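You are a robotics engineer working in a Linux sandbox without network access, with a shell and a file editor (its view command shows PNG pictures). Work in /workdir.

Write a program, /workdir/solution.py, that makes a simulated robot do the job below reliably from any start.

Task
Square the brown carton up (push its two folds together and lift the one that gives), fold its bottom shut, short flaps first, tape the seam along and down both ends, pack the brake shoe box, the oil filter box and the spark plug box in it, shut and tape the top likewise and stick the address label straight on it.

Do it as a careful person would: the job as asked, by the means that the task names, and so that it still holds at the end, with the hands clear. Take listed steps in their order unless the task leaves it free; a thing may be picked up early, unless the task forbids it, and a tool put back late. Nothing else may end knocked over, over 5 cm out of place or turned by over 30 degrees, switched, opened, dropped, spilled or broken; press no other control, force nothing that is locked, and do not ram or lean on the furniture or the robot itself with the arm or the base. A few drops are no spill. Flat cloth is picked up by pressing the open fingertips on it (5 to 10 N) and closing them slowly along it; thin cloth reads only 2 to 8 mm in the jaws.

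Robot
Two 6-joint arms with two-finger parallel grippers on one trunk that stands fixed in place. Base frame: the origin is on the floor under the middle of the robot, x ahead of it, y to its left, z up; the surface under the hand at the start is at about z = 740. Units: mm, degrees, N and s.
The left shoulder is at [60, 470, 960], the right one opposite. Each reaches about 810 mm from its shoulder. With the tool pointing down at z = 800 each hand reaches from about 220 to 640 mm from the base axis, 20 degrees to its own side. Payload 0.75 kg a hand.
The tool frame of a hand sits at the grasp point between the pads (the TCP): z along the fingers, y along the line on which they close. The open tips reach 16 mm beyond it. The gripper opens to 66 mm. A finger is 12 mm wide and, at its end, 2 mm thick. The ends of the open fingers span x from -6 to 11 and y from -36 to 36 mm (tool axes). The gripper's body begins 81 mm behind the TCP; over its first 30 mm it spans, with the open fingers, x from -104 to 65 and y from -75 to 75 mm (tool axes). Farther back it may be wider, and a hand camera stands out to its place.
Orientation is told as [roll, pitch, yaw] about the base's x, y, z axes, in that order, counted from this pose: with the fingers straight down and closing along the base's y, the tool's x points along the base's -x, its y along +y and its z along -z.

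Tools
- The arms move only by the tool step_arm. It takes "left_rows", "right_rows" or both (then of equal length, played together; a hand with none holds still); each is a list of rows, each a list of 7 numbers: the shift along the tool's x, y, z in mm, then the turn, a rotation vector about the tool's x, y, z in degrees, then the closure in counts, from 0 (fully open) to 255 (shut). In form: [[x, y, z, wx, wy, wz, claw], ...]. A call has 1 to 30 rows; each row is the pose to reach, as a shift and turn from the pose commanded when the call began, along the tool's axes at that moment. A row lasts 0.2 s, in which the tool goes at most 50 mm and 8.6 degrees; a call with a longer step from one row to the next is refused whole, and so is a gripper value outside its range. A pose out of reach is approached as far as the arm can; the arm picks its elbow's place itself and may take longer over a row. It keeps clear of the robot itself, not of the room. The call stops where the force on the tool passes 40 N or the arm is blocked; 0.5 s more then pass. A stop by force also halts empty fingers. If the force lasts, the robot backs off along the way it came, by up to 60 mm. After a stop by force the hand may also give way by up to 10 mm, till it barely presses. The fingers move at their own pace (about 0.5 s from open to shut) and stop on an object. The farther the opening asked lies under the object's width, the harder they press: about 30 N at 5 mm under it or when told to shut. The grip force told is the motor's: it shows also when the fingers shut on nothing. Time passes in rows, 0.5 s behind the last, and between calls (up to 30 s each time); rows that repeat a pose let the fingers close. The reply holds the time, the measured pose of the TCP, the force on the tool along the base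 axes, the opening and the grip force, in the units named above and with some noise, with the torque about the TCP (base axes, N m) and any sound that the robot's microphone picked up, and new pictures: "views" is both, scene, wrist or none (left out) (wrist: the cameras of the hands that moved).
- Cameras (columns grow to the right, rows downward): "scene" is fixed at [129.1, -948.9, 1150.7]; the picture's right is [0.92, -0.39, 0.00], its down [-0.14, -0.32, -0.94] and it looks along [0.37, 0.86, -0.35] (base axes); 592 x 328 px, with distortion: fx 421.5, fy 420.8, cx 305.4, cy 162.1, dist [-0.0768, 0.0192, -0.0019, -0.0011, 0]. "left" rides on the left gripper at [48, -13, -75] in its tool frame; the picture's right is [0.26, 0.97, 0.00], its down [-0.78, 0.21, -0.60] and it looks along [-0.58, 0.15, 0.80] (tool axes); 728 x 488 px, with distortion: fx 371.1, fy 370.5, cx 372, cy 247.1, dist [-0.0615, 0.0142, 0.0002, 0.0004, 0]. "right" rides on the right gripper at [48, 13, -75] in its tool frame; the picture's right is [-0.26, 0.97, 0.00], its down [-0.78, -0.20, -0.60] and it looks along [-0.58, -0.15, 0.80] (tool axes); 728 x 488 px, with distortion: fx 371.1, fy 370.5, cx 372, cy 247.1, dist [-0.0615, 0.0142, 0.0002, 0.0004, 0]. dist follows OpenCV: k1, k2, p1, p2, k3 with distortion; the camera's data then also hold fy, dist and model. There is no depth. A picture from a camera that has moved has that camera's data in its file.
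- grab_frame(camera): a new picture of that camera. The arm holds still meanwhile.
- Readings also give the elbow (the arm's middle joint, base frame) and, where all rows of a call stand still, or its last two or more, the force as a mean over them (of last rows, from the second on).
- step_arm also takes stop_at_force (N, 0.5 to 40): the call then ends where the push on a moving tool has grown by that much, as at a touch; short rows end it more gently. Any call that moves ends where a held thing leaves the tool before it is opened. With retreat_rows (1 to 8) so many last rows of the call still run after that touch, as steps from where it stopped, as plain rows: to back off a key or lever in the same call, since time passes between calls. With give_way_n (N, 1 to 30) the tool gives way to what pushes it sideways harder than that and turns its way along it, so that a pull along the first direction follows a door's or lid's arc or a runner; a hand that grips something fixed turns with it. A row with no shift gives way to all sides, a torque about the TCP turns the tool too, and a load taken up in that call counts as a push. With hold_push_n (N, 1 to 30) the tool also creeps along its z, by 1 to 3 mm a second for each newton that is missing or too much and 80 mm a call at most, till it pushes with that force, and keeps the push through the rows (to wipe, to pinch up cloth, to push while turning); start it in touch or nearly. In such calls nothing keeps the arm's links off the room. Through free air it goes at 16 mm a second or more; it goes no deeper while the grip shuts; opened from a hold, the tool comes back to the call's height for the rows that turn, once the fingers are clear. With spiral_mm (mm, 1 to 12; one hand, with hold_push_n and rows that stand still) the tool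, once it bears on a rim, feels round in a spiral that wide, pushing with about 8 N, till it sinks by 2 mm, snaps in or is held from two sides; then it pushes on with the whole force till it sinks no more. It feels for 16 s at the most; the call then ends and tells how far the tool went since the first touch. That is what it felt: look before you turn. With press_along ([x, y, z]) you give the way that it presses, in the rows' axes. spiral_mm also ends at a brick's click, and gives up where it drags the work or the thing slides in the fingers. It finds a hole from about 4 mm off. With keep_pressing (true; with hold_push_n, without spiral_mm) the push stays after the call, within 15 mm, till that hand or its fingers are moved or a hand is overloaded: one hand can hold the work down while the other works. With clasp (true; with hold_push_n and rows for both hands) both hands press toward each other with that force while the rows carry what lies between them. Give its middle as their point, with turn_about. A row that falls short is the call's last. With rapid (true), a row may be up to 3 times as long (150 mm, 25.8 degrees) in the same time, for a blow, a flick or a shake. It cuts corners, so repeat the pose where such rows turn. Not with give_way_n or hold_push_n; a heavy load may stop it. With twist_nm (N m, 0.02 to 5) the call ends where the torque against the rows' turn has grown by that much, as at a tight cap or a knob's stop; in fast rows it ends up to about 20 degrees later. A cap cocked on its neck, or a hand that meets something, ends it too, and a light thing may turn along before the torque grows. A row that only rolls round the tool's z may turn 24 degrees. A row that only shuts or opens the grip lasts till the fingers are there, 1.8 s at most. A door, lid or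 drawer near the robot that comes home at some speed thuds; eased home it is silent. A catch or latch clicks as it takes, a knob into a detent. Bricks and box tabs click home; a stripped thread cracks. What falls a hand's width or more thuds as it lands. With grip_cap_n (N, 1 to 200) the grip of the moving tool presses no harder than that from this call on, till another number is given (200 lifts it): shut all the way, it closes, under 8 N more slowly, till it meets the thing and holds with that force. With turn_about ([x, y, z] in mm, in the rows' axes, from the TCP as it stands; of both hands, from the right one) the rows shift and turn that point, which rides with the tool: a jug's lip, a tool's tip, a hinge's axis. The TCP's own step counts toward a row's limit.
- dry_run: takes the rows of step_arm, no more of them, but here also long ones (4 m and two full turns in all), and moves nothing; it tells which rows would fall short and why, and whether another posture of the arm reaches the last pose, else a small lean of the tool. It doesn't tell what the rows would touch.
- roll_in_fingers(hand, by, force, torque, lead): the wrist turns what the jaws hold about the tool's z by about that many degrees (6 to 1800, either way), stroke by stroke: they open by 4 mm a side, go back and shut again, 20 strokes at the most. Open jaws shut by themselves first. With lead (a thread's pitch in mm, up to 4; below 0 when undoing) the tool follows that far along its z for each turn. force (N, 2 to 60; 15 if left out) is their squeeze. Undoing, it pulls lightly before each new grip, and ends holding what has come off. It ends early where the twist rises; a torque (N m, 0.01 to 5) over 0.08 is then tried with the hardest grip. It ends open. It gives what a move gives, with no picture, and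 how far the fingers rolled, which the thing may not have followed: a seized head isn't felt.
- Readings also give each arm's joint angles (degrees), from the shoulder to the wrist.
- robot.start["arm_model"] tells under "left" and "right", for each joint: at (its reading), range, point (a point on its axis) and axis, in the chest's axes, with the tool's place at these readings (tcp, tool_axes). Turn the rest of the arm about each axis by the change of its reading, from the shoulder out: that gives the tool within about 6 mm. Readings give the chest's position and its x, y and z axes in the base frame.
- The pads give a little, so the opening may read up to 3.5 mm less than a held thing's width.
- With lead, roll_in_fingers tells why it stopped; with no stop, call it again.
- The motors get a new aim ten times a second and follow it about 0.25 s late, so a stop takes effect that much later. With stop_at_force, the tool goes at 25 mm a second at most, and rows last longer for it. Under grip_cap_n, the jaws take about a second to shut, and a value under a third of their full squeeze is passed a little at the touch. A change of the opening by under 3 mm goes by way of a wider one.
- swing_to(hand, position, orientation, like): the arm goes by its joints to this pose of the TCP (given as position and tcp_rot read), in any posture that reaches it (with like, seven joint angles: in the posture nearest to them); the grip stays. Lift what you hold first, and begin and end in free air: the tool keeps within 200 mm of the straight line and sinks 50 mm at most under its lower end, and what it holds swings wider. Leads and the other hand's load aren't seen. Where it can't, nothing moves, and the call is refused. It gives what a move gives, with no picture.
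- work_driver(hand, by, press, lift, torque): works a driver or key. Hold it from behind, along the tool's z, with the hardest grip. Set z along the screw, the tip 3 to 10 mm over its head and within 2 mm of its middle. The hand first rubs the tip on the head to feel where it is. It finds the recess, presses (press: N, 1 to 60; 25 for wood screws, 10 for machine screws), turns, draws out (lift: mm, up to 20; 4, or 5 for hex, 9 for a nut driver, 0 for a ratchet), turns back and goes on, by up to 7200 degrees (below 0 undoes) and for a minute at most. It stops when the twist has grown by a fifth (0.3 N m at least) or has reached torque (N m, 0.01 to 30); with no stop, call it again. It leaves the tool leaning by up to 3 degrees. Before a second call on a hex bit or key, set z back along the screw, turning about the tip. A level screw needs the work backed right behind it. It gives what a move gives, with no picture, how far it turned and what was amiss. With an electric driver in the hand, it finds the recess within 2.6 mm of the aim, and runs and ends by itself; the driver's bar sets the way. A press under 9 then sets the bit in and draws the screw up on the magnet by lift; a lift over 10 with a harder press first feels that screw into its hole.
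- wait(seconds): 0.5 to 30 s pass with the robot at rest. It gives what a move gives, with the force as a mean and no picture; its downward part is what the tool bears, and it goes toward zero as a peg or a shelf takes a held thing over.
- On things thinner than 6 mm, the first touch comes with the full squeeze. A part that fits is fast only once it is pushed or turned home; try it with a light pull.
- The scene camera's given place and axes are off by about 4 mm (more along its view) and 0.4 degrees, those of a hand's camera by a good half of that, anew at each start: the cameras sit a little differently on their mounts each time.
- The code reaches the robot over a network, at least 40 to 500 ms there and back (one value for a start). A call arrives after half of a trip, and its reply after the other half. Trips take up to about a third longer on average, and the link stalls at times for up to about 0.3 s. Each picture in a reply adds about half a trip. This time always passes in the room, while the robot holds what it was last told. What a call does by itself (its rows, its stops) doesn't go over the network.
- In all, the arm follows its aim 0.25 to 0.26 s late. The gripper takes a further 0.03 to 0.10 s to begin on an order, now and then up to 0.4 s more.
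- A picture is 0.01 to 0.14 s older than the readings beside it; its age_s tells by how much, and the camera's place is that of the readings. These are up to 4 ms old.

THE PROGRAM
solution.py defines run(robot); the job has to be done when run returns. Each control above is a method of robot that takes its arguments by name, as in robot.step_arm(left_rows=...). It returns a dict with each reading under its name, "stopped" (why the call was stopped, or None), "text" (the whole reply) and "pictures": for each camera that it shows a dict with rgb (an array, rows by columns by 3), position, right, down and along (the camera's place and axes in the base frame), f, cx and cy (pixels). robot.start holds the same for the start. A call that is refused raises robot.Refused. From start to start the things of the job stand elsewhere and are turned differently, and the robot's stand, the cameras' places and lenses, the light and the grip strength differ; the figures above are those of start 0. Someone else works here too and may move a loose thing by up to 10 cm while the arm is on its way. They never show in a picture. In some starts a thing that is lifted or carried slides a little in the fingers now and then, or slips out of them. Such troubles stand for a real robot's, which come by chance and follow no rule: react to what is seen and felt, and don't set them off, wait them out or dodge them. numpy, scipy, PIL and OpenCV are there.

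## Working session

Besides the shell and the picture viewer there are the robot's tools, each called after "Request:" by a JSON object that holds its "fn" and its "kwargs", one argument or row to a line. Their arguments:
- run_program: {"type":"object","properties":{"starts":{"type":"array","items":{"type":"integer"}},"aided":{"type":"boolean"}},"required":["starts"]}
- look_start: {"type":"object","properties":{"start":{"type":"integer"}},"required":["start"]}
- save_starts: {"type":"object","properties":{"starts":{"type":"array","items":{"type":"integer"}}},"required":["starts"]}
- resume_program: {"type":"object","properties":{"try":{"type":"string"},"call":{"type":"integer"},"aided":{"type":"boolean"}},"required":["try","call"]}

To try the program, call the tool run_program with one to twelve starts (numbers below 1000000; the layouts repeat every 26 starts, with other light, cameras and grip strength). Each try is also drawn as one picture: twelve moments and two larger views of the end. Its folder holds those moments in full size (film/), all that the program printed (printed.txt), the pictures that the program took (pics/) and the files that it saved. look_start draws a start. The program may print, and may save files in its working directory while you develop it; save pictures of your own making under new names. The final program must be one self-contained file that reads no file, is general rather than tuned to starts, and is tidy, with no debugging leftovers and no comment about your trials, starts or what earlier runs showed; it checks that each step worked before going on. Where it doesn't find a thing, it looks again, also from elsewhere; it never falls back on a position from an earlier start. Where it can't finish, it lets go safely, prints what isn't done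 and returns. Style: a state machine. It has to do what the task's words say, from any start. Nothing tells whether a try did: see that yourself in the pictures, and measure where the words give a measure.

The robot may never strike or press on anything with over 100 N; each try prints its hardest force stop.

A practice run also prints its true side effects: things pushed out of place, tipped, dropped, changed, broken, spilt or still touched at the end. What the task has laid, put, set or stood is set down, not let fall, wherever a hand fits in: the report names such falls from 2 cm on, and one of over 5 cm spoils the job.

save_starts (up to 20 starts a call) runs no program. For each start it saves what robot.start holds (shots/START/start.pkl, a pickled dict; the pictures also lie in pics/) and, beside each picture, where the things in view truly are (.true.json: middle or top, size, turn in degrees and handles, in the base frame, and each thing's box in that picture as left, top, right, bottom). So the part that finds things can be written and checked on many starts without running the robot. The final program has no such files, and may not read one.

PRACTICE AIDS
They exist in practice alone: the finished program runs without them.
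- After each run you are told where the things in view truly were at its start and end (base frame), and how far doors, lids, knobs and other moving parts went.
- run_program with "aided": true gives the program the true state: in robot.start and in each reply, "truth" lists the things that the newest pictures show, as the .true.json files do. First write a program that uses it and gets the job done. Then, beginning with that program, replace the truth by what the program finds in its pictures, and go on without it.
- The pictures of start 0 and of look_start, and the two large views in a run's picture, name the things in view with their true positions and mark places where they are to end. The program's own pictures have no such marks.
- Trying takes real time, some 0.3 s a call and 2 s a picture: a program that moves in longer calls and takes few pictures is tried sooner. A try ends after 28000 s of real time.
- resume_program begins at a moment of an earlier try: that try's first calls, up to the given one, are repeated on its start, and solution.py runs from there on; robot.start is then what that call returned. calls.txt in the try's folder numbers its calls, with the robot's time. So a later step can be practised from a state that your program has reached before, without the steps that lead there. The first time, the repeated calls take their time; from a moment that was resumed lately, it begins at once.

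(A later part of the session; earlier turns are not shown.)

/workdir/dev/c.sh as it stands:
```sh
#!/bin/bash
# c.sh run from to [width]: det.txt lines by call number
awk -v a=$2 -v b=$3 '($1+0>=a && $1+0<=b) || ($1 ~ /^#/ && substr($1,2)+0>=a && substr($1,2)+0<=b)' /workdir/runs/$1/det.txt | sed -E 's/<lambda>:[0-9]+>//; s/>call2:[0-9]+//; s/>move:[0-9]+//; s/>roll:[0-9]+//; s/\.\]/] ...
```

Request:
{"fn": "run_program", "kwargs": {
  "starts": [90,95,91,80,92,85,79,101],
  "aided": true
}}

```text
start 90: the program ran to its end; ended at 215 s after 85 calls; force stops 0; side effects: none; picture: runs/064_start90/film.png
truly, at the start (base frame, mm): brake shoe box middle [284.0, 284.0, 757.0], turned -134.0 degrees; brown carton inside top [310.0, -49.0, 818.0], turned -57.0 degrees; oil filter box middle [418.0, 360.0, 760.0], turned -6.0 degrees; spark plug box middle [259.0, 156.0, 752.0], turned -103.0 degrees; address label middle [445.0, 188.0, 815.0], turned -102.0 degrees; label feeder middle [471.0, 182.0, 777.0], turned -102.0 degrees; brown carton left wall middle [329.0, 5.0, 748.0], turned to 2.0 degrees (shut 90.0, open 0.0); brown carton front bottom flap middle [273.0, -73.0, 742.0], turned to 0.0 degrees (shut 90.0, open 0.0); brown carton left bottom flap middle [257.0, -41.0, 748.0], turned to 0.0 degrees (shut 90.0, open 0.0); brown carton back wall middle [429.0, -151.0, 751.0], turned to 178.0 degrees (shut 90.0, open 0.0); brown carton back bottom flap middle [354.0, -199.0, 751.0], turned to 0.0 degrees (shut 90.0, open 0.0); brown carton front top flap middle [423.0, 23.0, 742.0], turned to 0.0 degrees (shut 90.0, open 0.0); brown carton left top flap middle [400.0, 51.0, 748.0], turned to 0.0 degrees (shut 90.0, open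 0.0); brown carton right wall middle [448.0, -181.0, 744.0], turned to 2.0 degrees (shut 90.0, open 0.0); brown carton right bottom flap middle [376.0, -226.0, 744.0], turned to -0.0 degrees (shut 90.0, open 0.0); brown carton back top flap middle [504.0, -103.0, 751.0], turned to 0.0 degrees (shut 90.0, open 0.0)
truly, at the end (base frame, mm): brake shoe box middle [284.0, 284.0, 757.0], turned -134.0 degrees; brown carton inside top [310.0, -49.0, 818.0], turned -57.0 degrees; oil filter box middle [418.0, 360.0, 760.0], turned -6.0 degrees; spark plug box middle [290.0, 429.0, 752.0], turned -180.0 degrees; address label middle [445.0, 188.0, 815.0], turned -102.0 degrees; red tape gun middle [366.0, -440.0, 769.0], turned -5.0 degrees; brown carton right bottom flap middle [376.0, -226.0, 744.0], turned to -0.0 degrees (shut 90.0, open 0.0); brown carton back bottom flap middle [354.0, -199.0, 751.0], turned to 0.0 degrees (shut 90.0, open 0.0); label feeder middle [471.0, 182.0, 777.0], turned -102.0 degrees; brown carton right wall middle [448.0, -181.0, 744.0], turned to 2.0 degrees (shut 90.0, open 0.0); brown carton back wall middle [429.0, -151.0, 751.0], turned to 178.0 degrees (shut 90.0, open 0.0)
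truly, parts that move: brown carton left wall turns from 90 (shut) to 0 (open) degrees: 2 at the start, 2 to 2 on the way, 2 at the end; brown carton front bottom flap turns from 90 (shut) to 0 (open) degrees: 0 at the start, 0 to 0 on the way, 0 at the end; brown carton left bottom flap turns from 90 (shut) to 0 (open) degrees: 0 at the start, 0 to 0 on the way, 0 at the end; brown carton back wall turns from 90 (shut) to 0 (open) degrees: 178 at the start, 178 to 178 on the way, 178 at the end; brown carton back bottom flap turns from 90 (shut) to 0 (open) degrees: 0 at the start, 0 to 0 on the way, 0 at the end; brown carton front top flap turns from 90 (shut) to 0 (open) degrees: 0 at the start, 0 to 0 on the way, 0 at the end; brown carton left top flap turns from 90 (shut) to 0 (open) degrees: 0 at the start, 0 to 0 on the way, 0 at the end; brown carton right wall turns from 90 (shut) to 0 (open) degrees: 2 at the start, 2 to 2 on the way, 2 at the end
square: the label feeder has been moved
square: the arms find no way to do it
square: the arms find no way to do it
Not done: squaring the carton up, shutting and taping the bottom, packing the brake shoe box, packing the oil filter box, packing the spark plug box, shutting and taping the top, sticking the label on straight

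start 95: the program ran to its end; ended at 2137 s after 690 calls; force stops 1, the hardest at 41 N; side effects: none; picture: runs/064_start95/film.png
truly, at the start (base frame, mm): brown carton middle [417.0, -198.0, 742.0], turned -105.0 degrees; brake shoe box middle [275.0, 75.0, 757.0], turned 0.0 degrees; brown carton inside top [374.0, -186.0, 818.0], turned -105.0 degrees; oil filter box middle [291.0, 206.0, 760.0], turned 67.0 degrees; spark plug box middle [259.0, -6.0, 752.0], turned 167.0 degrees; address label middle [445.0, 70.0, 815.0], turned -90.0 degrees; label feeder middle [471.0, 70.0, 777.0], turned -90.0 degrees; brown carton left bottom flap middle [345.0, -142.0, 748.0], turned to 0.0 degrees (shut 90.0, open 0.0); brown carton front bottom flap middle [332.0, -175.0, 742.0], turned to 0.0 degrees (shut 90.0, open 0.0); brown carton left wall middle [427.0, -164.0, 748.0], turned to 2.0 degrees (shut 90.0, open 0.0); brown carton back bottom flap middle [292.0, -319.0, 751.0], turned to 0.0 degrees (shut 90.0, open 0.0); brown carton back wall middle [378.0, -343.0, 751.0], turned to 178.0 degrees (shut 90.0, open 0.0); brown carton left top flap middle [509.0, -187.0, 748.0], turned to 0.0 degrees (shut 90.0, open 0.0); brown carton front top flap middle [503.0, -222.0, 742.0], turned to 0.0 degrees (shut 90.0, open 0.0); brown carton back top flap middle [463.0, -366.0, 751.0], turned to 0.0 degrees (shut 90.0, open 0.0); leaflet middle [729.0, -250.0, 873.0], turned -90.0 degrees
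truly, at the end (base frame, mm): brown carton middle [502.0, -168.0, 792.0], turned -101.0 degrees; address label middle [399.0, -175.0, 845.0], turned -9.0 degrees; red tape gun middle [357.0, -584.0, 769.0], turned 9.0 degrees; brown carton right top flap middle [410.0, -228.0, 839.0], turned to 89.8 degrees (shut 90.0, open 0.0); brown carton right wall middle [404.0, -265.0, 792.0], turned to 88.0 degrees (shut 90.0, open 0.0); brown carton back top flap middle [387.0, -151.0, 843.0], turned to 90.1 degrees (shut 90.0, open 0.0); brown carton front top flap middle [464.0, -161.0, 843.0], turned to 90.0 degrees (shut 90.0, open 0.0); brown carton back wall middle [350.0, -143.0, 792.0], turned to 92.0 degrees (shut 90.0, open 0.0); brown carton left top flap middle [441.0, -84.0, 839.0], turned to 89.8 degrees (shut 90.0, open 0.0)
truly, parts that move: brown carton left bottom flap turns from 90 (shut) to 0 (open) degrees: 0 at the start, 0 to 156.7 on the way, 89.7 at the end; brown carton front bottom flap turns from 90 (shut) to 0 (open) degrees: 0 at the start, -7.6 to 90.3 on the way, 90 at the end; brown carton left wall turns from 90 (shut) to 0 (open) degrees: 2 at the start, 2 to 135 on the way, 88 at the end; brown carton back bottom flap turns from 90 (shut) to 0 (open) degrees: 0 at the start, 0 to 90.3 on the way, 89.9 at the end; brown carton back wall turns from 90 (shut) to 0 (open) degrees: 178 at the start, 45 to 178 on the way, 92 at the end; brown carton left top flap turns from 90 (shut) to 0 (open) degrees: 0 at the start, 0 to 158.2 on the way, 89.8 at the end; brown carton front top flap turns from 90 (shut) to 0 (open) degrees: 0 at the start, -74.1 to 90.5 on the way, 90 at the end; brown carton back top flap turns from 90 (shut) to 0 (open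) degrees: 0 at the start, -80.1 to 90.3 on the way, 90.1 at the end
flip: there is no place where the arms can work on the carton
tape: stopped in row 2 (right hand): the force on the tool passed its limit at 41 N (the readings are from after the stop); the commanded pose is now the measured one
tape: the strip of tape is not complete
The carton is packed, taped and labelled.

start 91: the program ran to its end; ended at 1634 s after 601 calls; force stops 0; side effects: none; picture: runs/064_start91/film.png
truly, at the start (base frame, mm): brake shoe box middle [358.0, 152.0, 757.0], turned -7.0 degrees; brown carton inside top [216.0, -184.0, 818.0], turned -74.0 degrees; oil filter box middle [288.0, 294.0, 760.0], turned 88.0 degrees; spark plug box middle [385.0, 19.0, 752.0], turned 100.0 degrees; address label middle [474.0, 61.0, 815.0], turned -94.0 degrees; brown carton back top flap middle [385.0, -291.0, 751.0], turned to 0.0 degrees (shut 90.0, open 0.0); brown carton front top flap middle [344.0, -147.0, 742.0], turned to 0.0 degrees (shut 90.0, open 0.0); brown carton left top flap middle [331.0, -114.0, 748.0], turned to 0.0 degrees (shut 90.0, open 0.0); brown carton back wall middle [300.0, -315.0, 751.0], turned to 178.0 degrees (shut 90.0, open 0.0); brown carton left wall middle [249.0, -138.0, 748.0], turned to 2.0 degrees (shut 90.0, open 0.0); label feeder middle [500.0, 59.0, 777.0], turned -94.0 degrees; brown carton back bottom flap middle [215.0, -340.0, 751.0], turned to 0.0 degrees (shut 90.0, open 0.0); brown carton front bottom flap middle [173.0, -196.0, 742.0], turned to 0.0 degrees (shut 90.0, open 0.0); brown carton left bottom flap middle [167.0, -161.0, 748.0], turned to 0.0 degrees (shut 90.0, open 0.0); leaflet middle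 [706.0, -226.0, 873.0], turned -91.0 degrees; red tape gun middle [436.0, -565.0, 769.0], turned -8.0 degrees
truly, at the end (base frame, mm): brown carton middle [458.0, -197.0, 792.0], turned -113.0 degrees; address label middle [358.0, -178.0, 845.0], turned -21.0 degrees; brown carton right top flap middle [358.0, -236.0, 839.0], turned to 89.9 degrees (shut 90.0, open 0.0); red tape gun middle [423.0, -566.0, 769.0], turned -8.0 degrees; brown carton right wall middle [344.0, -271.0, 792.0], turned to 89.3 degrees (shut 90.0, open 0.0); brown carton front top flap middle [423.0, -183.0, 843.0], turned to 90.1 degrees (shut 90.0, open 0.0); brown carton back top flap middle [351.0, -154.0, 843.0], turned to 90.2 degrees (shut 90.0, open 0.0); brown carton back wall middle [316.0, -139.0, 792.0], turned to 90.7 degrees (shut 90.0, open 0.0); brown carton left top flap middle [416.0, -100.0, 839.0], turned to 89.9 degrees (shut 90.0, open 0.0)
truly, parts that move: brown carton back top flap turns from 90 (shut) to 0 (open) degrees: 0 at the start, -77 to 90.3 on the way, 90.2 at the end; brown carton front top flap turns from 90 (shut) to 0 (open) degrees: 0 at the start, -75.3 to 90.3 on the way, 90.1 at the end; brown carton left top flap turns from 90 (shut) to 0 (open) degrees: 0 at the start, 0 to 159.7 on the way, 89.9 at the end; brown carton back wall turns from 90 (shut) to 0 (open) degrees: 178 at the start, 45 to 178 on the way, 90.7 at the end; brown carton left wall turns from 90 (shut) to 0 (open) degrees: 2 at the start, 2 to 135 on the way, 89.3 at the end; brown carton back bottom flap turns from 90 (shut) to 0 (open) degrees: 0 at the start, 0 to 90.3 on the way, 90 at the end; brown carton front bottom flap turns from 90 (shut) to 0 (open) degrees: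 0 at the start, 0 to 90.3 on the way, 90 at the end; brown carton left bottom flap turns from 90 (shut) to 0 (open) degrees: 0 at the start, 0 to 166.7 on the way, 89.7 at the end
make_room: the fingers have missed the brake shoe box
flip: there is no place where the arms can work on the carton
The carton is packed, taped and labelled.

start 80: the program ran to its end; ended at 419 s after 142 calls; force stops 2, the hardest at 40 N; side effects: none; picture: runs/064_start80/film.png
truly, at the start (base frame, mm): brown carton middle [340.0, -125.0, 742.0], turned -90.0 degrees; brake shoe box middle [421.0, 254.0, 757.0], turned -86.0 degrees; brown carton inside top [295.0, -125.0, 818.0], turned -90.0 degrees; oil filter box middle [210.0, 121.0, 760.0], turned 74.0 degrees; spark plug box middle [336.0, 25.0, 752.0], turned -151.0 degrees; address label middle [445.0, 120.0, 815.0], turned -90.0 degrees; red tape gun middle [364.0, -526.0, 769.0], turned 10.0 degrees; label feeder middle [471.0, 120.0, 777.0], turned -90.0 degrees; brown carton back top flap middle [429.0, -275.0, 751.0], turned to 0.0 degrees (shut 90.0, open 0.0); brown carton left wall middle [340.0, -90.0, 748.0], turned to 2.0 degrees (shut 90.0, open 0.0); brown carton left bottom flap middle [255.0, -90.0, 748.0], turned to 0.0 degrees (shut 90.0, open 0.0); brown carton back wall middle [340.0, -275.0, 751.0], turned to 178.0 degrees (shut 90.0, open 0.0); brown carton left top flap middle [425.0, -90.0, 748.0], turned to 0.0 degrees (shut 90.0, open 0.0); brown carton front bottom flap middle [251.0, -125.0, 742.0], turned to 0.0 degrees (shut 90.0, open 0.0); brown carton front top flap middle [429.0, -125.0, 742.0], turned to 0.0 degrees (shut 90.0, open 0.0); leaflet middle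 [729.0, -200.0, 873.0], turned -90.0 degrees
truly, at the end (base frame, mm): brown carton middle [354.0, -120.0, 742.0], turned -86.0 degrees; brake shoe box middle [421.0, 254.0, 757.0], turned -86.0 degrees; brown carton inside top [309.0, -123.0, 818.0], turned -86.0 degrees; oil filter box middle [297.0, 270.0, 760.0], turned 0.0 degrees; spark plug box middle [337.0, 391.0, 752.0], turned -179.0 degrees; address label middle [445.0, 120.0, 815.0], turned -90.0 degrees; red tape gun middle [364.0, -526.0, 769.0], turned 10.0 degrees; brown carton right wall middle [367.0, -305.0, 744.0], turned to 2.0 degrees (shut 90.0, open 0.0); brown carton back bottom flap middle [276.0, -276.0, 751.0], turned to 0.1 degrees (shut 90.0, open 0.0); brown carton back wall middle [364.0, -270.0, 751.0], turned to 178.0 degrees (shut 90.0, open 0.0); brown carton right top flap middle [451.0, -299.0, 744.0], turned to 0.2 degrees (shut 90.0, open 0.0); brown carton back top flap middle [453.0, -263.0, 751.0], turned to 0.0 degrees (shut 90.0, open 0.0)
truly, parts that move: brown carton back top flap turns from 90 (shut) to 0 (open) degrees: 0 at the start, 0 to 0 on the way, 0 at the end; brown carton left wall turns from 90 (shut) to 0 (open) degrees: 2 at the start, 2 to 2 on the way, 2 at the end; brown carton left bottom flap turns from 90 (shut) to 0 (open) degrees: 0 at the start, 0 to 0 on the way, 0 at the end; brown carton back wall turns from 90 (shut) to 0 (open) degrees: 178 at the start, 178 to 178 on the way, 178 at the end; brown carton left top flap turns from 90 (shut) to 0 (open) degrees: 0 at the start, 0 to 0 on the way, 0 at the end; brown carton front bottom flap turns from 90 (shut) to 0 (open) degrees: 0 at the start, 0 to 0.2 on the way, 0.2 at the end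; brown carton front top flap turns from 90 (shut) to 0 (open) degrees: 0 at the start, 0 to 0.2 on the way, 0.2 at the end; brown carton back bottom flap turns from 90 (shut) to 0 (open) degrees: 0 at the start, 0 to 0.1 on the way, 0.1 at the end
square: the carton has not opened
square: stopped in row 15 (left hand): the force on the tool passed its limit at 40 N (the readings are from after the stop); the commanded pose is now the measured one
square: stopped in row 14 (left hand): the force on the tool passed its limit at 40 N (the readings are from after the stop); the commanded pose is now the measured one
Not done: squaring the carton up, shutting and taping the bottom, packing the brake shoe box, packing the oil filter box, packing the spark plug box, shutting and taping the top, sticking the label on straight

start 92: the program ran to its end; ended at 1544 s after 587 calls; force stops 0; side effects: none; picture: runs/064_start92/film.png
truly, at the start (base frame, mm): brown carton middle [365.0, -26.0, 742.0], turned -102.0 degrees; brake shoe box middle [337.0, 161.0, 757.0], turned 172.0 degrees; brown carton inside top [321.0, -17.0, 818.0], turned -102.0 degrees; oil filter box middle [440.0, 224.0, 760.0], turned -2.0 degrees; spark plug box middle [275.0, 310.0, 752.0], turned 129.0 degrees; address label middle [537.0, 171.0, 815.0], turned -72.0 degrees; brown carton left wall middle [372.0, 8.0, 748.0], turned to 2.0 degrees (shut 90.0, open 0.0); brown carton left bottom flap middle [289.0, 26.0, 748.0], turned to 0.0 degrees (shut 90.0, open 0.0); brown carton front bottom flap middle [278.0, -7.0, 742.0], turned to 0.0 degrees (shut 90.0, open 0.0); brown carton back wall middle [334.0, -173.0, 751.0], turned to 178.0 degrees (shut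 90.0, open 0.0); brown carton left top flap middle [455.0, -9.0, 748.0], turned to 0.0 degrees (shut 90.0, open 0.0); brown carton front top flap middle [452.0, -44.0, 742.0], turned to 0.0 degrees (shut 90.0, open 0.0); brown carton back bottom flap middle [247.0, -154.0, 751.0], turned to 0.0 degrees (shut 90.0, open 0.0); brown carton back top flap middle [421.0, -191.0, 751.0], turned to 0.0 degrees (shut 90.0, open 0.0); label feeder middle [562.0, 179.0, 777.0], turned -72.0 degrees; leaflet middle [649.0, -153.0, 873.0], turned -83.0 degrees
truly, at the end (base frame, mm): brown carton middle [461.0, -122.0, 792.0], turned -101.0 degrees; address label middle [362.0, -82.0, 845.0], turned 168.0 degrees; red tape gun middle [407.0, -515.0, 769.0], turned 18.0 degrees; brown carton right wall middle [363.0, -218.0, 792.0], turned to 89.3 degrees (shut 90.0, open 0.0); brown carton right top flap middle [370.0, -180.0, 839.0], turned to 89.8 degrees (shut 90.0, open 0.0); brown carton front top flap middle [423.0, -115.0, 843.0], turned to 90.0 degrees (shut 90.0, open 0.0); brown carton back top flap middle [347.0, -101.0, 843.0], turned to 90.1 degrees (shut 90.0, open 0.0); brown carton back wall middle [310.0, -94.0, 792.0], turned to 90.7 degrees (shut 90.0, open 0.0)
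truly, parts that move: brown carton left wall turns from 90 (shut) to 0 (open) degrees: 2 at the start, 2 to 135 on the way, 89.3 at the end; brown carton left bottom flap turns from 90 (shut) to 0 (open) degrees: 0 at the start, 0 to 159.7 on the way, 89.7 at the end; brown carton front bottom flap turns from 90 (shut) to 0 (open) degrees: 0 at the start, -4.3 to 90.3 on the way, 90 at the end; brown carton back wall turns from 90 (shut) to 0 (open) degrees: 178 at the start, 45 to 178 on the way, 90.7 at the end; brown carton left top flap turns from 90 (shut) to 0 (open) degrees: 0 at the start, 0 to 158.4 on the way, 89.8 at the end; brown carton front top flap turns from 90 (shut) to 0 (open) degrees: 0 at the start, -76.1 to 90.3 on the way, 90 at the end; brown carton back bottom flap turns from 90 (shut) to 0 (open) degrees: 0 at the start, -5.1 to 90.3 on the way, 90 at the end; brown carton back top flap turns from 90 (shut) to 0 (open) degrees: 0 at the start, -74.3 to 90.3 on the way, 90.1 at the end
turn: a pose was out of reach
The carton is packed, taped and labelled.

start 85: the program ran to its end; ended at 1642 s after 605 calls; force stops 0; side effects: none; picture: runs/064_start85/film.png
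truly, at the start (base frame, mm): brown carton middle [390.0, -25.0, 742.0], turned -90.0 degrees; brake shoe box middle [325.0, 225.0, 757.0], turned 0.0 degrees; brown carton inside top [345.0, -25.0, 818.0], turned -90.0 degrees; oil filter box middle [376.0, 312.0, 760.0], turned 106.0 degrees; spark plug box middle [283.0, 136.0, 752.0], turned 77.0 degrees; address label middle [495.0, 220.0, 815.0], turned -90.0 degrees; brown carton left wall middle [390.0, 10.0, 748.0], turned to 2.0 degrees (shut 90.0, open 0.0); brown carton left bottom flap middle [305.0, 10.0, 748.0], turned to 0.0 degrees (shut 90.0, open 0.0); brown carton front bottom flap middle [301.0, -25.0, 742.0], turned to 0.0 degrees (shut 90.0, open 0.0); brown carton back wall middle [390.0, -175.0, 751.0], turned to 178.0 degrees (shut 90.0, open 0.0); brown carton left top flap middle [475.0, 10.0, 748.0], turned to 0.0 degrees (shut 90.0, open 0.0); brown carton back bottom flap middle [301.0, -175.0, 751.0], turned to 0.0 degrees (shut 90.0, open 0.0); brown carton front top flap middle [479.0, -25.0, 742.0], turned to 0.0 degrees (shut 90.0, open 0.0); label feeder middle [521.0, 220.0, 777.0], turned -90.0 degrees; brown carton back top flap middle [479.0, -175.0, 751.0], turned to 0.0 degrees (shut 90.0, open 0.0); red tape gun middle [414.0, -426.0, 769.0], turned 10.0 degrees
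truly, at the end (base frame, mm): brown carton middle [486.0, -108.0, 792.0], turned -106.0 degrees; address label middle [445.0, -75.0, 845.0], turned 166.0 degrees; red tape gun middle [413.0, -426.0, 769.0], turned 9.0 degrees; brown carton right wall middle [381.0, -198.0, 792.0], turned to 87.4 degrees (shut 90.0, open 0.0); brown carton right top flap middle [390.0, -160.0, 839.0], turned to 89.8 degrees (shut 90.0, open 0.0); label feeder middle [521.0, 220.0, 777.0], turned -90.0 degrees; brown carton back top flap middle [373.0, -83.0, 843.0], turned to 89.8 degrees (shut 90.0, open 0.0); brown carton front top flap middle [449.0, -97.0, 843.0], turned to 90.1 degrees (shut 90.0, open 0.0)
truly, parts that move: brown carton left wall turns from 90 (shut) to 0 (open) degrees: 2 at the start, 2 to 135 on the way, 87.4 at the end; brown carton left bottom flap turns from 90 (shut) to 0 (open) degrees: 0 at the start, 0 to 156.5 on the way, 89.7 at the end; brown carton front bottom flap turns from 90 (shut) to 0 (open) degrees: 0 at the start, -5.4 to 90.3 on the way, 90 at the end; brown carton back wall turns from 90 (shut) to 0 (open) degrees: 178 at the start, 45 to 178 on the way, 92.6 at the end; brown carton left top flap turns from 90 (shut) to 0 (open) degrees: 0 at the start, 0 to 163.7 on the way, 89.8 at the end; brown carton back bottom flap turns from 90 (shut) to 0 (open) degrees: 0 at the start, -1.4 to 90.3 on the way, 90 at the end; brown carton front top flap turns from 90 (shut) to 0 (open) degrees: 0 at the start, -80.1 to 90.3 on the way, 90.1 at the end; brown carton back top flap turns from 90 (shut) to 0 (open) degrees: 0 at the start, -72.9 to 90.3 on the way, 89.8 at the end
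square: the carton has not opened
square: the carton has not opened
The carton is packed, taped and labelled.

start 79: the program ran to its end; ended at 1528 s after 577 calls; force stops 0; side effects: none; picture: runs/064_start79/film.png
truly, at the start (base frame, mm): brown carton middle [496.0, -253.0, 742.0], turned -109.0 degrees; brake shoe box middle [485.0, 39.0, 757.0], turned 107.0 degrees; brown carton inside top [454.0, -238.0, 818.0], turned -109.0 degrees; oil filter box middle [580.0, 181.0, 760.0], turned 10.0 degrees; spark plug box middle [405.0, -64.0, 752.0], turned 8.0 degrees; address label middle [585.0, -22.0, 815.0], turned -96.0 degrees; brown carton back bottom flap middle [362.0, -365.0, 751.0], turned to 0.0 degrees (shut 90.0, open 0.0); brown carton front bottom flap middle [412.0, -223.0, 742.0], turned to 0.0 degrees (shut 90.0, open 0.0); brown carton back wall middle [446.0, -394.0, 751.0], turned to 178.0 degrees (shut 90.0, open 0.0); brown carton left bottom flap middle [427.0, -191.0, 748.0], turned to 0.0 degrees (shut 90.0, open 0.0); brown carton left wall middle [507.0, -220.0, 748.0], turned to 2.0 degrees (shut 90.0, open 0.0); brown carton back top flap middle [530.0, -424.0, 751.0], turned to 0.0 degrees (shut 90.0, open 0.0); brown carton front top flap middle [580.0, -282.0, 742.0], turned to 0.0 degrees (shut 90.0, open 0.0); brown carton left top flap middle [588.0, -248.0, 748.0], turned to 0.0 degrees (shut 90.0, open 0.0); label feeder middle [611.0, -24.0, 777.0], turned -96.0 degrees
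truly, at the end (base frame, mm): brown carton middle [495.0, -205.0, 792.0], turned -102.0 degrees; address label middle [390.0, -211.0, 845.0], turned -12.0 degrees; brown carton right top flap middle [404.0, -263.0, 839.0], turned to 89.7 degrees (shut 90.0, open 0.0); brown carton right wall middle [397.0, -300.0, 792.0], turned to 88.9 degrees (shut 90.0, open 0.0); brown carton back top flap middle [382.0, -184.0, 843.0], turned to 90.0 degrees (shut 90.0, open 0.0); brown carton front top flap middle [458.0, -197.0, 843.0], turned to 90.0 degrees (shut 90.0, open 0.0); red tape gun middle [500.0, -673.0, 769.0], turned 18.0 degrees; brown carton back wall middle [344.0, -176.0, 792.0], turned to 91.1 degrees (shut 90.0, open 0.0); brown carton left top flap middle [436.0, -119.0, 839.0], turned to 89.7 degrees (shut 90.0, open 0.0)
truly, parts that move: brown carton back bottom flap turns from 90 (shut) to 0 (open) degrees: 0 at the start, -4 to 90.3 on the way, 90 at the end; brown carton front bottom flap turns from 90 (shut) to 0 (open) degrees: 0 at the start, -3.6 to 90.3 on the way, 90 at the end; brown carton back wall turns from 90 (shut) to 0 (open) degrees: 178 at the start, 45 to 178 on the way, 91.1 at the end; brown carton left bottom flap turns from 90 (shut) to 0 (open) degrees: 0 at the start, 0 to 156.4 on the way, 89.7 at the end; brown carton left wall turns from 90 (shut) to 0 (open) degrees: 2 at the start, 2 to 135 on the way, 88.9 at the end; brown carton back top flap turns from 90 (shut) to 0 (open) degrees: 0 at the start, -71.4 to 90.3 on the way, 90 at the end; brown carton front top flap turns from 90 (shut) to 0 (open) degrees: 0 at the start, -78.4 to 90.3 on the way, 90 at the end; brown carton left top flap turns from 90 (shut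) to 0 (open) degrees: 0 at the start, 0 to 159 on the way, 89.7 at the end
The carton is packed, taped and labelled.

start 101: the program ran to its end; ended at 1957 s after 636 calls; force stops 0; side effects: none; picture: runs/064_start101/film.png
truly, at the start (base frame, mm): brake shoe box middle [260.0, 291.0, 757.0], turned 149.0 degrees; brown carton inside top [243.0, -236.0, 818.0], turned -70.0 degrees; oil filter box middle [365.0, 51.0, 760.0], turned 113.0 degrees; spark plug box middle [280.0, -35.0, 752.0], turned 0.0 degrees; address label middle [489.0, 48.0, 815.0], turned -90.0 degrees; brown carton back top flap middle [419.0, -332.0, 751.0], turned to 0.0 degrees (shut 90.0, open 0.0); brown carton back wall middle [336.0, -362.0, 751.0], turned to 178.0 degrees (shut 90.0, open 0.0); red tape gun middle [381.0, -608.0, 769.0], turned -11.0 degrees; brown carton back bottom flap middle [252.0, -392.0, 751.0], turned to 0.0 degrees (shut 90.0, open 0.0); brown carton front top flap middle [368.0, -191.0, 742.0], turned to 0.0 degrees (shut 90.0, open 0.0); leaflet middle [725.0, -296.0, 873.0], turned -92.0 degrees; brown carton left top flap middle [353.0, -159.0, 748.0], turned to 0.0 degrees (shut 90.0, open 0.0); brown carton left wall middle [273.0, -188.0, 748.0], turned to 2.0 degrees (shut 90.0, open 0.0); label feeder middle [515.0, 48.0, 777.0], turned -90.0 degrees; brown carton front bottom flap middle [201.0, -251.0, 742.0], turned to 0.0 degrees (shut 90.0, open 0.0); brown carton left bottom flap middle [193.0, -217.0, 748.0], turned to 0.0 degrees (shut 90.0, open 0.0)
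truly, at the end (base frame, mm): brown carton middle [446.0, -183.0, 792.0], turned -113.0 degrees; address label middle [345.0, -167.0, 845.0], turned -21.0 degrees; red tape gun middle [378.0, -612.0, 769.0], turned -11.0 degrees; brown carton right top flap middle [345.0, -224.0, 839.0], turned to 89.7 degrees (shut 90.0, open 0.0); brown carton right wall middle [331.0, -259.0, 792.0], turned to 88.2 degrees (shut 90.0, open 0.0); brown carton front top flap middle [411.0, -169.0, 843.0], turned to 89.9 degrees (shut 90.0, open 0.0); brown carton back top flap middle [338.0, -143.0, 843.0], turned to 89.9 degrees (shut 90.0, open 0.0); brown carton back wall middle [302.0, -128.0, 792.0], turned to 91.8 degrees (shut 90.0, open 0.0); brown carton left top flap middle [403.0, -88.0, 839.0], turned to 89.7 degrees (shut 90.0, open 0.0)
truly, parts that move: brown carton back top flap turns from 90 (shut) to 0 (open) degrees: 0 at the start, -80.1 to 90.3 on the way, 89.9 at the end; brown carton back wall turns from 90 (shut) to 0 (open) degrees: 178 at the start, 45 to 178 on the way, 91.8 at the end; brown carton back bottom flap turns from 90 (shut) to 0 (open) degrees: 0 at the start, -4.1 to 90.3 on the way, 90 at the end; brown carton front top flap turns from 90 (shut) to 0 (open) degrees: 0 at the start, -76.4 to 90.3 on the way, 89.9 at the end; brown carton left top flap turns from 90 (shut) to 0 (open) degrees: 0 at the start, 0 to 159.6 on the way, 89.7 at the end; brown carton left wall turns from 90 (shut) to 0 (open) degrees: 2 at the start, 2 to 135 on the way, 88.2 at the end; brown carton front bottom flap turns from 90 (shut) to 0 (open) degrees: 0 at the start, -4.3 to 90.3 on the way, 90 at the end; brown carton left bottom flap turns from 90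 (shut) to 0 (open) degrees: 0 at the start, 0 to 160.6 on the way, 89.7 at the end
make_room: the fingers have missed the oil filter box
The carton is packed, taped and labelled.
```

```bash
cd /workdir/dev; cd ../runs; cut -c1-230 064_start90/out.txt; echo; cut -c1-230 064_start80/out.txt; echo; sed -n '/== square/,/== stand/p' 064_start85/out.txt | cut -c1-200
```

```text
#0 t0 cpu0 == survey
   (389,-85,-58) front[ 1.1  2.8 -0.5] back[ 0.5  2.3 -0.3] rb 0/-0 bb 0/ tape [ 364. -439.][-1.6  1.  -0.3] label[474. 184.][ 3.   1.8 -0.4] brake[287. 287.][ 2.8  3.  -0.3] oil f[420. 362.][ 2.   2.2 -0.2] spark[261. 159.][ 2.5 
#31 t77 cpu23 == make_room
  #33 sight spark[261. 160.][ 1.5  4.  -0.5] 
  #47 sight spark[291. 431.][ 0.6  1.8 -0.2] 
#47 t133 cpu24 == square
  #50 STRAYED [474.  183.8] [433.2  79. ]
  #50 TROUBLE the label feeder has been moved square:2265>drag_flat:2309>approach:1902
  #58 fit_carton r0.0 0.91 n344 moved [ 1.9 -0.4] -0 (391,-86,-58) back[ 2.4  1.8 -0.3] bb 0/0 shear 2/2 rb 0/-0 lb 0/0 fb 0/0
#58 t166 cpu36 == square
  #58 TROUBLE the arms find no way to do it square:2268>approach:1892>need:1797
  #68 fit_carton r0.0 0.93 n350 moved [-0.6 -0.4] 0 (391,-86,-58) back[ 1.9  1.5 -0.3] bb 0/0 shear 2/2 rb 0/-0 lb 0/0 fb 0/0
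#68 t180 cpu37 == square
  #68 TROUBLE the arms find no way to do it square:2268>approach:1892>need:1797
  #78 fit_carton r0.0 0.93 n348 moved [-1.5  1.3] 0 (389,-85,-58) back[ 0.4  2.8 -0.3] bb 0/0 rb 0/-0 shear 2/2 lb 0/0 fb 0/0
#85 t215 cpu39 END

#0 t0 cpu0 == survey
   (337,-202,-90) back[-3.2 -1.9 -0.3] front[-3.  -2.  -0.5] bb 0/0 shear tape [ 361. -529.][-3.2 -2.6  0.1] label[469. 119.][-1.6 -1.5 -0.2] brake[417. 253.][-3.5 -1.2  0.2] oil f[206. 119.][-3.6 -1.5  0.2] spark[333.  23.][-3.3 
#31 t75 cpu22 == make_room
  #34 sight oil f[205. 119.][-5.  -2.   0.1] 
  #48 sight oil f[291. 271.][-6.2  0.9 -0.4] 
  #50 sight spark[332.  25.][-3.9  0.2 -0.3] 
  #67 sight spark[333. 391.][-3.8 -0.2 -0.5] 
#67 t178 cpu25 == square
  #74 span 381.1
  #76 span 380.6
  #78 TROUBLE the carton has not opened square:2280
  #86 fit_carton r0.0 0.96 n431 moved [ 3.4 -1.6] -0 (340,-204,-90) back[-2.9  0.5 -0.3] front[-2.6  0.5 -0.5] lb 0/0 fb 0/0 bb 0/0 shear 2/2
#86 t241 cpu41 == square
  #99 fit_carton r0.0 0.95 n375 moved [ 4.2 -3.9] -0 (354,-194,-87) back[-1.4 -0.8 -0.3] bb 0/0 shear 2/2 lb 0/0 fb 0/0
  #106 STOP stopped in row 15 (left hand): the force on the tool passed its limit at 40 N (the readings are from after the in <lambda>:2774>square:2272>move:699>call2:2714
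  #106 TROUBLE stopped in row 15 (left hand): the force on the tool passed its limit at 40 N (the readings are from after the stop); the commanded pose is now the measured one square:2272>play:703>move:699>send:726
  #117 fit_carton r0.0 0.92 n426 moved [-0.1 -0.1] 1 (354,-194,-86) back[-3.1  0.2 -0.3] front[-2.7  0.8 -0.5] lb 0/0 bb 0/0 shear 2/2 fb 0/0
#117 t346 cpu79 == square
  #123 STOP stopped in row 14 (left hand): the force on the tool passed its limit at 40 N (the readings are from after the in <lambda>:2774>square:2272>move:699>call2:2714
  #123 TROUBLE stopped in row 14 (left hand): the force on the tool passed its limit at 40 N (the readings are from after the stop); the commanded pose is now the measured one square:2272>play:703>move:699>send:726
  #134 fit_carton r0.0 0.89 n440 moved [ 2.2 -0.5] 0 (356,-194,-86) back[-2.5  0.8 -0.3] front[-2.9  0.3 -0.5] bb 0/0 lb 0/0 fb 0/0 shear 2/2
#142 t418 cpu94 END

#65 t151 cpu27 == square
  #72 span 375.7
  #74 span 375.1
  #76 TROUBLE the carton has not opened square:2280
  #85 fit_carton r0.0 0.95 n432 moved [4.3 0.2] -0 (394,-99,-90) back[ 0.8  1.9 -0.3] front[-0.3  1.8 -0.5] lb 0/0 shear 2/2 fb 0/0 bb 0/0
#85 t200 cpu33 == square
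  #98 fit_carton r0.0 0.96 n388 moved [ 6.8 -0.5] -2 (357,-111,-95) back[ 1.2 -0.2 -0.3] front[ 0.4  0.1 -0.5] lb 0/0 shear 2/2 fb 0/0 bb 0/0
  #105 span 375.9
  #107 span 374.9
  #109 TROUBLE the carton has not opened square:2280
  #118 fit_carton r0.0 0.96 n435 moved [2.8 0.6] -0 (360,-110,-95) back[-0.2  1.4 -0.3] front[-0.5  1.7 -0.5] lb 0/0 shear 2/2 fb 0/0 bb 0/0
#118 t274 cpu42 == square
  #124 span 375.8
  #126 span 363.3
  #135 fit_carton r0.0 0.94 n374 moved [  0.5 -16.9] 0 (367,-52,-95) back[ 0.3  1.9 -0.1] front[ 0.6  1.6 -0.5] bb -1/0 rb -0/0 lb 0/0 shear 85/84 fb 0/0
#135 t334 cpu54 == stand
```

```bash
cd /workdir/fin; sed -n 103,172p way.py
```

```text
    def viewpoint(self, hand, target, side, ranges, spread=35.0):
        """The hand's camera looks at the target from about that side."""
        along = (AXES @ CAMERA[hand][:3, :3] @ rx(14))[:, :, 2]
        off = np.degrees(np.arccos(np.clip(along @ -unit(side), -1, 1)))
        near = off < spread
        poses = [poses_at(target - far * along[near], AXES[near], CAMERA[hand][:3, 3]) for far in ranges]
        cost = np.add.outer(np.arange(len(ranges)), 6 * (off[near] / spread) ** 2).ravel()
        return choose(self.arm[hand], [Key(np.concatenate(poses), self.blocks, cost, OPEN, False)])

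    def drag(self, carton, x, y, turn, on_table):
        """Fingertips pressed on the flat carton draw it over the table; one hand will do if it need not turn."""
        path = self.path(carton, x, y, turn, 70)
        if not path:
            return None

        def keys(spot):
            at = [apply(k.T, spot + 6 * EZ) for k in path]
            pull = 4 * unit(at[-1] - at[0] + 1e-6) - 7 * EZ
            return [pointing(at[0] + 30 * EZ, self.blocks, -EZ, 50, touch=False), pointing(at[0], self.blocks, -EZ, 50, push=-7 * EZ),
                    *[pointing(p, self.blocks, -EZ, 50, push=pull) for p in at[1:]],
                    pointing(at[-1] + 30 * EZ, self.blocks, -EZ, 50, touch=False)]

        pairs = [vec(a, b, 0) for a, b in ((-135, 0), (-100, 100), (-100, -100), (0, 110), (-120, 50), (-120, -50))]
        spots = [spot for spot in pairs if min(on_table(apply(k.T, np.array([spot, -spot]))).min() for k in path) > 20]
        spots.sort(key=lambda spot: -unit(spot) @ path[len(path) // 2].T[1, :3])
        plan = next(filter(None, (self.together(left=keys(spot), right=keys(-spot)) for spot in spots[:4])), None)
        return plan if plan or turn else self.together(right=keys(0 * EX))

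    def square(self, carton, squeeze=22.0):
        """The folds are pushed together, the right one is lifted, and the creases are bent on till the tube stays square.

        The left fingertips lie on the table and bear low on their fold; the right fingers overhang theirs.
        """
        C = pose((*carton.wall('front')[:2, 3], TABLE), rz(carton.yaw))

        def left(outward=0.0, height=0.0, push=0.0, tipped=0.0):
            return vec(110 - outward, 0, 2.4 + height) + ry(tipped) @ vec(-221, 0, 0), 45 + tipped / 4, push

        def right(angle, outward=0.0, height=0.0, push=0.0, tilt=0.0):
            return vec(113.5 + outward, 0, height - 3.5) + ry(-angle) @ vec(150, 0, 0), tilt + np.interp(angle, (18, 54), (9, 0)), push

        pushes = ((2, squeeze), (9, squeeze), (18, squeeze), (30, 4), (42, 3), (54, 2), (66, 2), (79, 1.5), (92, 1.5))
        pairs = [(left(14, 28), right(carton.shear, 14, 28)), (left(9), right(carton.shear, 9))]
        pairs += [(left(push=push), right(max(angle, carton.shear), push=push if carton.shear < 20 else 2)) for angle, push in pushes]
        pairs += [(left(push=push, tipped=tipped), right(92, 0, -tipped / 10, push, tipped / 2.3)) for tipped, push in
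                  ((12, 1.5), (24, 1.5), (36, 1.5), (46, 1.5), (28, 0), (12, 0), (0, 0))]
        pairs += [(left(15, 6), right(92, 30, tilt=10)), (left(25, 50), right(92, 50, 35, tilt=20))]
        opened = [carton.but(C @ pose(vec(0, 0, 3.5) + ry(-shear) @ vec(75, 0, 0)), shear) for shear in (30, 60, 90)]
        if min(k.gap(self.blocks) for k in opened) < 9:
            return None

        def left_run(y, way, yaw):
            keys, rolls = [], np.array([0, -6, 6, -12, 12])
            for (at, tilt, push), _ in pairs:
                R = aim(rz(yaw) @ ry(-tilt) @ -EZ, way * rz(yaw) @ EX) @ turns(EZ, rolls)
                keys.append(Key(C @ poses_at(at + y * EY, R, TIP + 2 * way * EY), self.blocks,
                                abs(y) / 150 + (yaw / 25) ** 2 + (rolls / 9) ** 2, SHUT, push=push * C[:3, 0]))
            return choose(self.arm['left'], keys)

        @functools.cache
        def right_run(y):
            return choose(self.arm['right'], [Key(C @ tip_at(at + y * EY, ry(tilt) @ -EZ, -EY, vec(-1.5, 0, 15)), self.blocks,
                                                  abs(y) / 150, OPEN - 2 * abs(y), push=-push * C[:3, 0]) for _, (at, tilt, push) in pairs])

        best = None
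        for yaw, y in itertools.product((0, 12, -12, 24, 36), (0, -22, 22)):
            if cost_of(best) > 25 + abs(yaw) and right_run(y):
                best = min(best, *({'left': left_run(y, way, yaw), 'right': right_run(y)} for way in (1, -1)), key=cost_of)
        return best
```

```bash
cd /workdir/dev; ./c.sh 064_start80 68 78 260; ./c.sh 064_start80 100 107 260;  ./c.sh 064_start80 119 124 260; echo; ./c.sh 064_start85 68 76 260; ./c.sh 064_start85 101 108 260; ./c.sh 064_start85 120 128 260
```

```text
68 t199 square:2268>approach:1893>begin:1840>travel:751 rows27 | l at[468 245 869] lag[-1.9 13.9 -3.7]  F[-4 5 2] w0.0
69 t205 square:2268>approach:1893>begin:1840>travel:751 rows27 | l at[314 1 770] lag[-0.1 1.5 1 ]  F[-3 4 5] w0.0
70 t209 square:2268>approach:1893>begin:1840>travel:751 rows15 | r at[ 315 -409 770] lag[ 0.7 -0.1 0.9]  F[1 0 3] w22.4
72 t212 square:2269 rows5 | l at[315 -4 741] lag[0.5 1.6 0.2]  F[-3 8 7] w0.0 | r at[ 314 -405 742] lag[-0.7 -0.9 1.1]  F[-4 -2 10] w22.7
73 t213 square:2271>feel_table:2211 rows4 | l at[315 -6 741] lag[ 0.4 -0.4 3.1]  F[-3 6 8] w0.0 | r at[ 315 -405 742] lag[ 0.4 -0.9 5 ]  F[-8 -6 29] w24.2
 #74 span 381.1
74 t217 square:2272 rows13 | l at[309 -13 741] lag[-5.4 1.6 1.2] p[ -0 -22 0] F[-6 35 14] w0.0 | r at[ 314 -397 742] lag[-0.8 -1.3 0.2] p[ 0 22 0] F[ -3 -27 7] w22.6
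75 t220 square:2274 rows12 | l at[309 -14 741] lag[-5.2 1.1 1.1] p[ -0 -22 0] F[-5 32 11] w0.0 | r at[ 313 -394 783] lag[-1.4 -5.9 -0.4] p[ 0 22 0] F[ -1 -27 -2] w22.6
 #76 span 380.6
76 t222 square:2275 rows9 | l at[311 -13 741] lag[-3.8 1.5 1.1] p[-0 -4 0] F[-6 18 11] w0.0 | r at[ 314 -390 811] lag[ -0.3 -14.4 -1.4] p[0 4 0] F[ -1 -17 -2] w22.4
77 t225 square:2277 rows7 | l at[315 -12 741] lag[0.2 2.5 1.2] p[-0 -4 0] F[-4 12 8] w0.0 | r at[ 316 -396 760] lag[ 1 -2.3 0 ] p[0 4 0] F[ 1 -4 4] w22.4
 #78 TROUBLE the carton has not opened square:2280
78 t226 square:2278 rows4 | l at[314 -2 769] lag[ 0.2 -0.9 0.7]  F[ 3 -7 -6] w0.0 | r at[ 314 -410 770] lag[-0.5 -0.4 -0.1]  F[ 5 2 -5] w22.4
100 t310 square:2268>approach:1893>begin:1840>travel:751 rows23 | l at[426 -19 891] lag[-0.3 -0.3 0.3]  F[ 0 -2 3] w0.0
101 t315 square:2268>approach:1893>begin:1840>travel:751 rows22 | l at[322 5 769] lag[-0.1 -0.7 0.5]  F[ 1 -1 2] w0.0
102 t318 square:2268>approach:1893>begin:1840>travel:751 rows11 | r at[ 341 -403 769] lag[-0.8 -0.5 0.3]  F[-6 -1 2] w22.2
104 t320 square:2269 rows5 | l at[323 2 741] lag[0.1 0.5 0.3]  F[-1 4 4] w0.0 | r at[ 339 -398 742] lag[-2.2 -0.8 1 ]  F[-1 -2 10] w22.6
105 t322 square:2271>feel_table:2211 rows4 | l at[324 2 741] lag[0.9 0.5 3.2]  F[-5 11 11] w0.0 | r at[ 340 -398 742] lag[-1.2 -1 4.9]  F[-6 -3 24] w23.5
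 #106 STOP stopped in row 15 (left hand): the force on the tool passed its limit at 40 N (the readings are from after the in square:2272
 #106 TROUBLE stopped in row 15 (left hand): the force on the tool passed its limit at 40 N  square:2272>play:703>send:726
106 t326 square:2272 rows15 stopped in row 15 (left hand): the force on the tool passed its limit at 40 N  | l at[316 -6 741] lag[0 0 0]  F[-0 1 1] w0.0 | r at[ 339 -391 742] lag[0 0 0]  F[-2 -3 -1] w22.2
107 t327 recover:2628>let_go:2607 rows1 | l at[317 -6 742] lag[0.4 0.1 0.5]  F[ 0 -0 -4] w0.0 | r at[ 340 -391 743] lag[ 0.5 -0.3 1 ]  F[ 1 -1 -6] w22.2
119 t368 square:2268>approach:1893>begin:1840>travel:751 rows10 | r at[ 344 -402 769] lag[-1.7 0.4 -0.2]  F[-5 1 3] w21.6
121 t370 square:2269 rows5 | l at[319 2 741] lag[ 0.4 2.2 -0.1]  F[-4 7 6] w0.0 | r at[ 345 -397 742] lag[-0 0.3 1.2]  F[ 0 -2 8] w21.8
122 t372 square:2271>feel_table:2211 rows4 | l at[320 1 741] lag[1.2 0.7 3.4]  F[-5 11 11] w0.0 | r at[ 346 -397 742] lag[0.7 0.2 4.8]  F[-3 -4 24] w22.9
 #123 STOP stopped in row 14 (left hand): the force on the tool passed its limit at 40 N (the readings are from after the in square:2272
 #123 TROUBLE stopped in row 14 (left hand): the force on the tool passed its limit at 40 N  square:2272>play:703>send:726
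123 t376 square:2272 rows14 stopped in row 14 (left hand): the force on the tool passed its limit at 40 N  | l at[314 -7 743] lag[0 0 0]  F[-2 3 4] w0.0 | r at[ 345 -391 742] lag[0 0 0]  F[-1 -2 2] w21.6
124 t376 recover:2628>let_go:2607 rows1 | l at[315 -8 744] lag[ 0.6 -0.7 0.8]  F[ 0 -2 -5] w0.0 | r at[ 345 -392 742] lag[ 0.1 -0.7 0.4]  F[ 0 -2 -6] w21.8

68 t169 square:2268>approach:1893>begin:1840>travel:751 rows12 | r at[ 370 -307 772] lag[ 2.3 -0.1 2.9]  F[2 0 2] w21.9
70 t171 square:2269 rows5 | l at[366 100 741] lag[-0.5 3.1 -0.3]  F[-4 4 7] w0.0 | r at[ 368 -302 742] lag[0.2 0.3 0.8]  F[-3 -2 3] w21.9
71 t172 square:2271>feel_table:2211 rows4 | l at[367 98 741] lag[0.6 1.6 3.1]  F[-8 12 14] w0.0 | r at[ 369 -301 741] lag[1 0.5 3.9]  F[-4 -3 14] w22.4
 #72 span 375.7
72 t175 square:2272 rows12 | l at[361 88 741] lag[-5.7 -0.2 1 ] p[ 0.1 -22 0 ] F[-1 25 5] w0.0 | r at[ 365 -294 741] lag[-3 -1 0.5] p[-0.1 22 0 ] F[ -7 -26 6] w22.1
73 t178 square:2274 rows12 | l at[361 88 741] lag[-5.6 -0.3 0.8] p[ 0.1 -22 0 ] F[-0 24 7] w0.0 | r at[ 365 -291 780] lag[-2.8 -5.2 -1.5] p[-0.1 22 0 ] F[ -1 -25 -3] w22.1
 #74 span 375.1
74 t181 square:2275 rows9 | l at[365 89 741] lag[-1.8 1.3 0.7] p[ 0 -4 0] F[-6 13 9] w0.0 | r at[ 370 -285 809] lag[ 1.7 -12.5 -1.9] p[-0 4 0] F[ -0 -12 -3] w21.9
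75 t183 square:2277 rows7 | l at[368 90 741] lag[1.4 2.1 0.5] p[ 0 -4 0] F[-4 10 6] w0.0 | r at[ 368 -291 759] lag[-0.4 -0.2 -0.2] p[-0 4 0] F[ 1 -3 3] w22.1
 #76 TROUBLE the carton has not opened square:2280
76 t184 square:2278 rows4 | l at[368 102 768] lag[ 1.5 -0.3 -0.4]  F[ 4 -4 -6] w0.0 | r at[ 369 -308 769] lag[ 0.5 -0.7 -0.3]  F[ 6 4 -5] w21.9
101 t242 square:2268>approach:1893>begin:1840>travel:751 rows8 | r at[ 317 -317 770] lag[ 0.4 -1.6 0.7]  F[0 0 3] w21.9
103 t244 square:2269 rows5 | l at[352 89 741] lag[-0.3 1.6 -0.3]  F[-4 4 5] w0.0 | r at[ 316 -312 741] lag[-1.1 -2.1 -0 ]  F[-4 -3 4] w21.9
104 t246 square:2271>feel_table:2211 rows4 | l at[353 87 741] lag[1 0.3 3.2]  F[-4 9 12] w0.0 | r at[ 316 -312 741] lag[-0.6 -2.1 3.9]  F[ -9 -10 27] w22.2
 #105 span 375.9
105 t249 square:2272 rows14 | l at[344 77 741] lag[-6.9 -1.1 1 ] p[ -2.2 -24.4 0 ] F[-2 33 11] w0.0 | r at[ 314 -304 741] lag[-3.4 -2.3 0.5] p[ 2.2 24.4 0 ] F[ -5 -28 8] w22.2
106 t252 square:2274 rows12 | l at[345 77 741] lag[-6.3 -1.5 1 ] p[ -2.2 -24.4 0 ] F[-3 31 10] w0.0 | r at[ 313 -300 780] lag[-5.3 -6.4 -2.1] p[ 2.2 24.4 0 ] F[ -3 -28 -3] w22.1
 #107 span 374.9
107 t255 square:2275 rows11 | l at[351 81 741] lag[-0.4 2.7 0.7] p[-0.4 -4 0 ] F[-2 12 9] w0.0 | r at[ 317 -293 808] lag[ -2.9 -11.2 -3.1] p[0.4 4 0 ] F[ -2 -13 -4] w22.1
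108 t257 square:2277 rows7 | l at[351 81 741] lag[0.3 2.7 0.4] p[-0.4 -4 0 ] F[-2 8 6] w0.0 | r at[ 317 -299 760] lag[-1 0.3 0.7] p[0.4 4 0 ] F[ 1 -3 2] w22.1
120 t292 square:2268>approach:1893>begin:1840>travel:751 rows7 | r at[ 318 -314 768] lag[-0.8 0.2 -0.8]  F[0 1 3] w21.6
122 t294 square:2269 rows5 | l at[355 90 741] lag[-0.8 1.9 -0.3]  F[-4 5 5] w0.0 | r at[ 317 -311 741] lag[-2.2 -1.8 0 ]  F[-6 -5 8] w21.6
123 t295 square:2271>feel_table:2211 rows4 | l at[355 89 741] lag[-0 1.3 3.1]  F[-9 11 14] w0.0 | r at[ 317 -311 741] lag[-1.9 -1.9 4 ]  F[-11 -11 28] w21.6
 #124 span 375.8
124 t299 square:2272 rows15 | l at[349 78 742] lag[-5.6 -1.1 2.1] p[ -2.5 -26.9 0 ] F[-0 34 12] w0.0 | r at[ 317 -303 741] lag[-2.7 -2.6 0.5] p[ 2.5 26.9 0 ] F[ -6 -32 13] w21.6
125 t302 square:2274 rows12 | l at[349 77 742] lag[-5.6 -2.1 2.3] p[ -2.5 -26.9 0 ] F[-0 33 11] w0.0 | r at[ 318 -297 781] lag[-3 -3.3 -1.5] p[ 2.5 26.9 0 ] F[ -4 -30 0] w21.8
 #126 span 363.3
126 t305 square:2275 rows12 | l at[350 77 742] lag[-4 -2.1 2.1] p[-0.4 -4 0 ] F[-4 9 8] w0.0 | r at[ 321 -285 810] lag[-1 -4.8 -0.9] p[0.4 4 0 ] F[-1 -7 -5] w21.6
127 t311 square:2281 rows29 | l at[353 78 763] lag[-1 1.7 -3.7] p[-0.1 -1.5 0 ] F[ 6 -4 -7] w0.0 | r at[ 334 -146 888] lag[-0.2 0.2 2.6] p[0.1 1.5 0 ] F[5 6 1] w21.8
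128 t318 square:2281 rows28 | l at[353 19 893] lag[ 4.4 7.4 -6.1] p[-0.1 -1.5 0 ] F[ 1 6 -6] w0.0 | r at[ 337 -151 879] lag[ 2.5 -5.2 -1.1] p[0.1 1.5 0 ] F[ 3 -1 -0] w21.6
```

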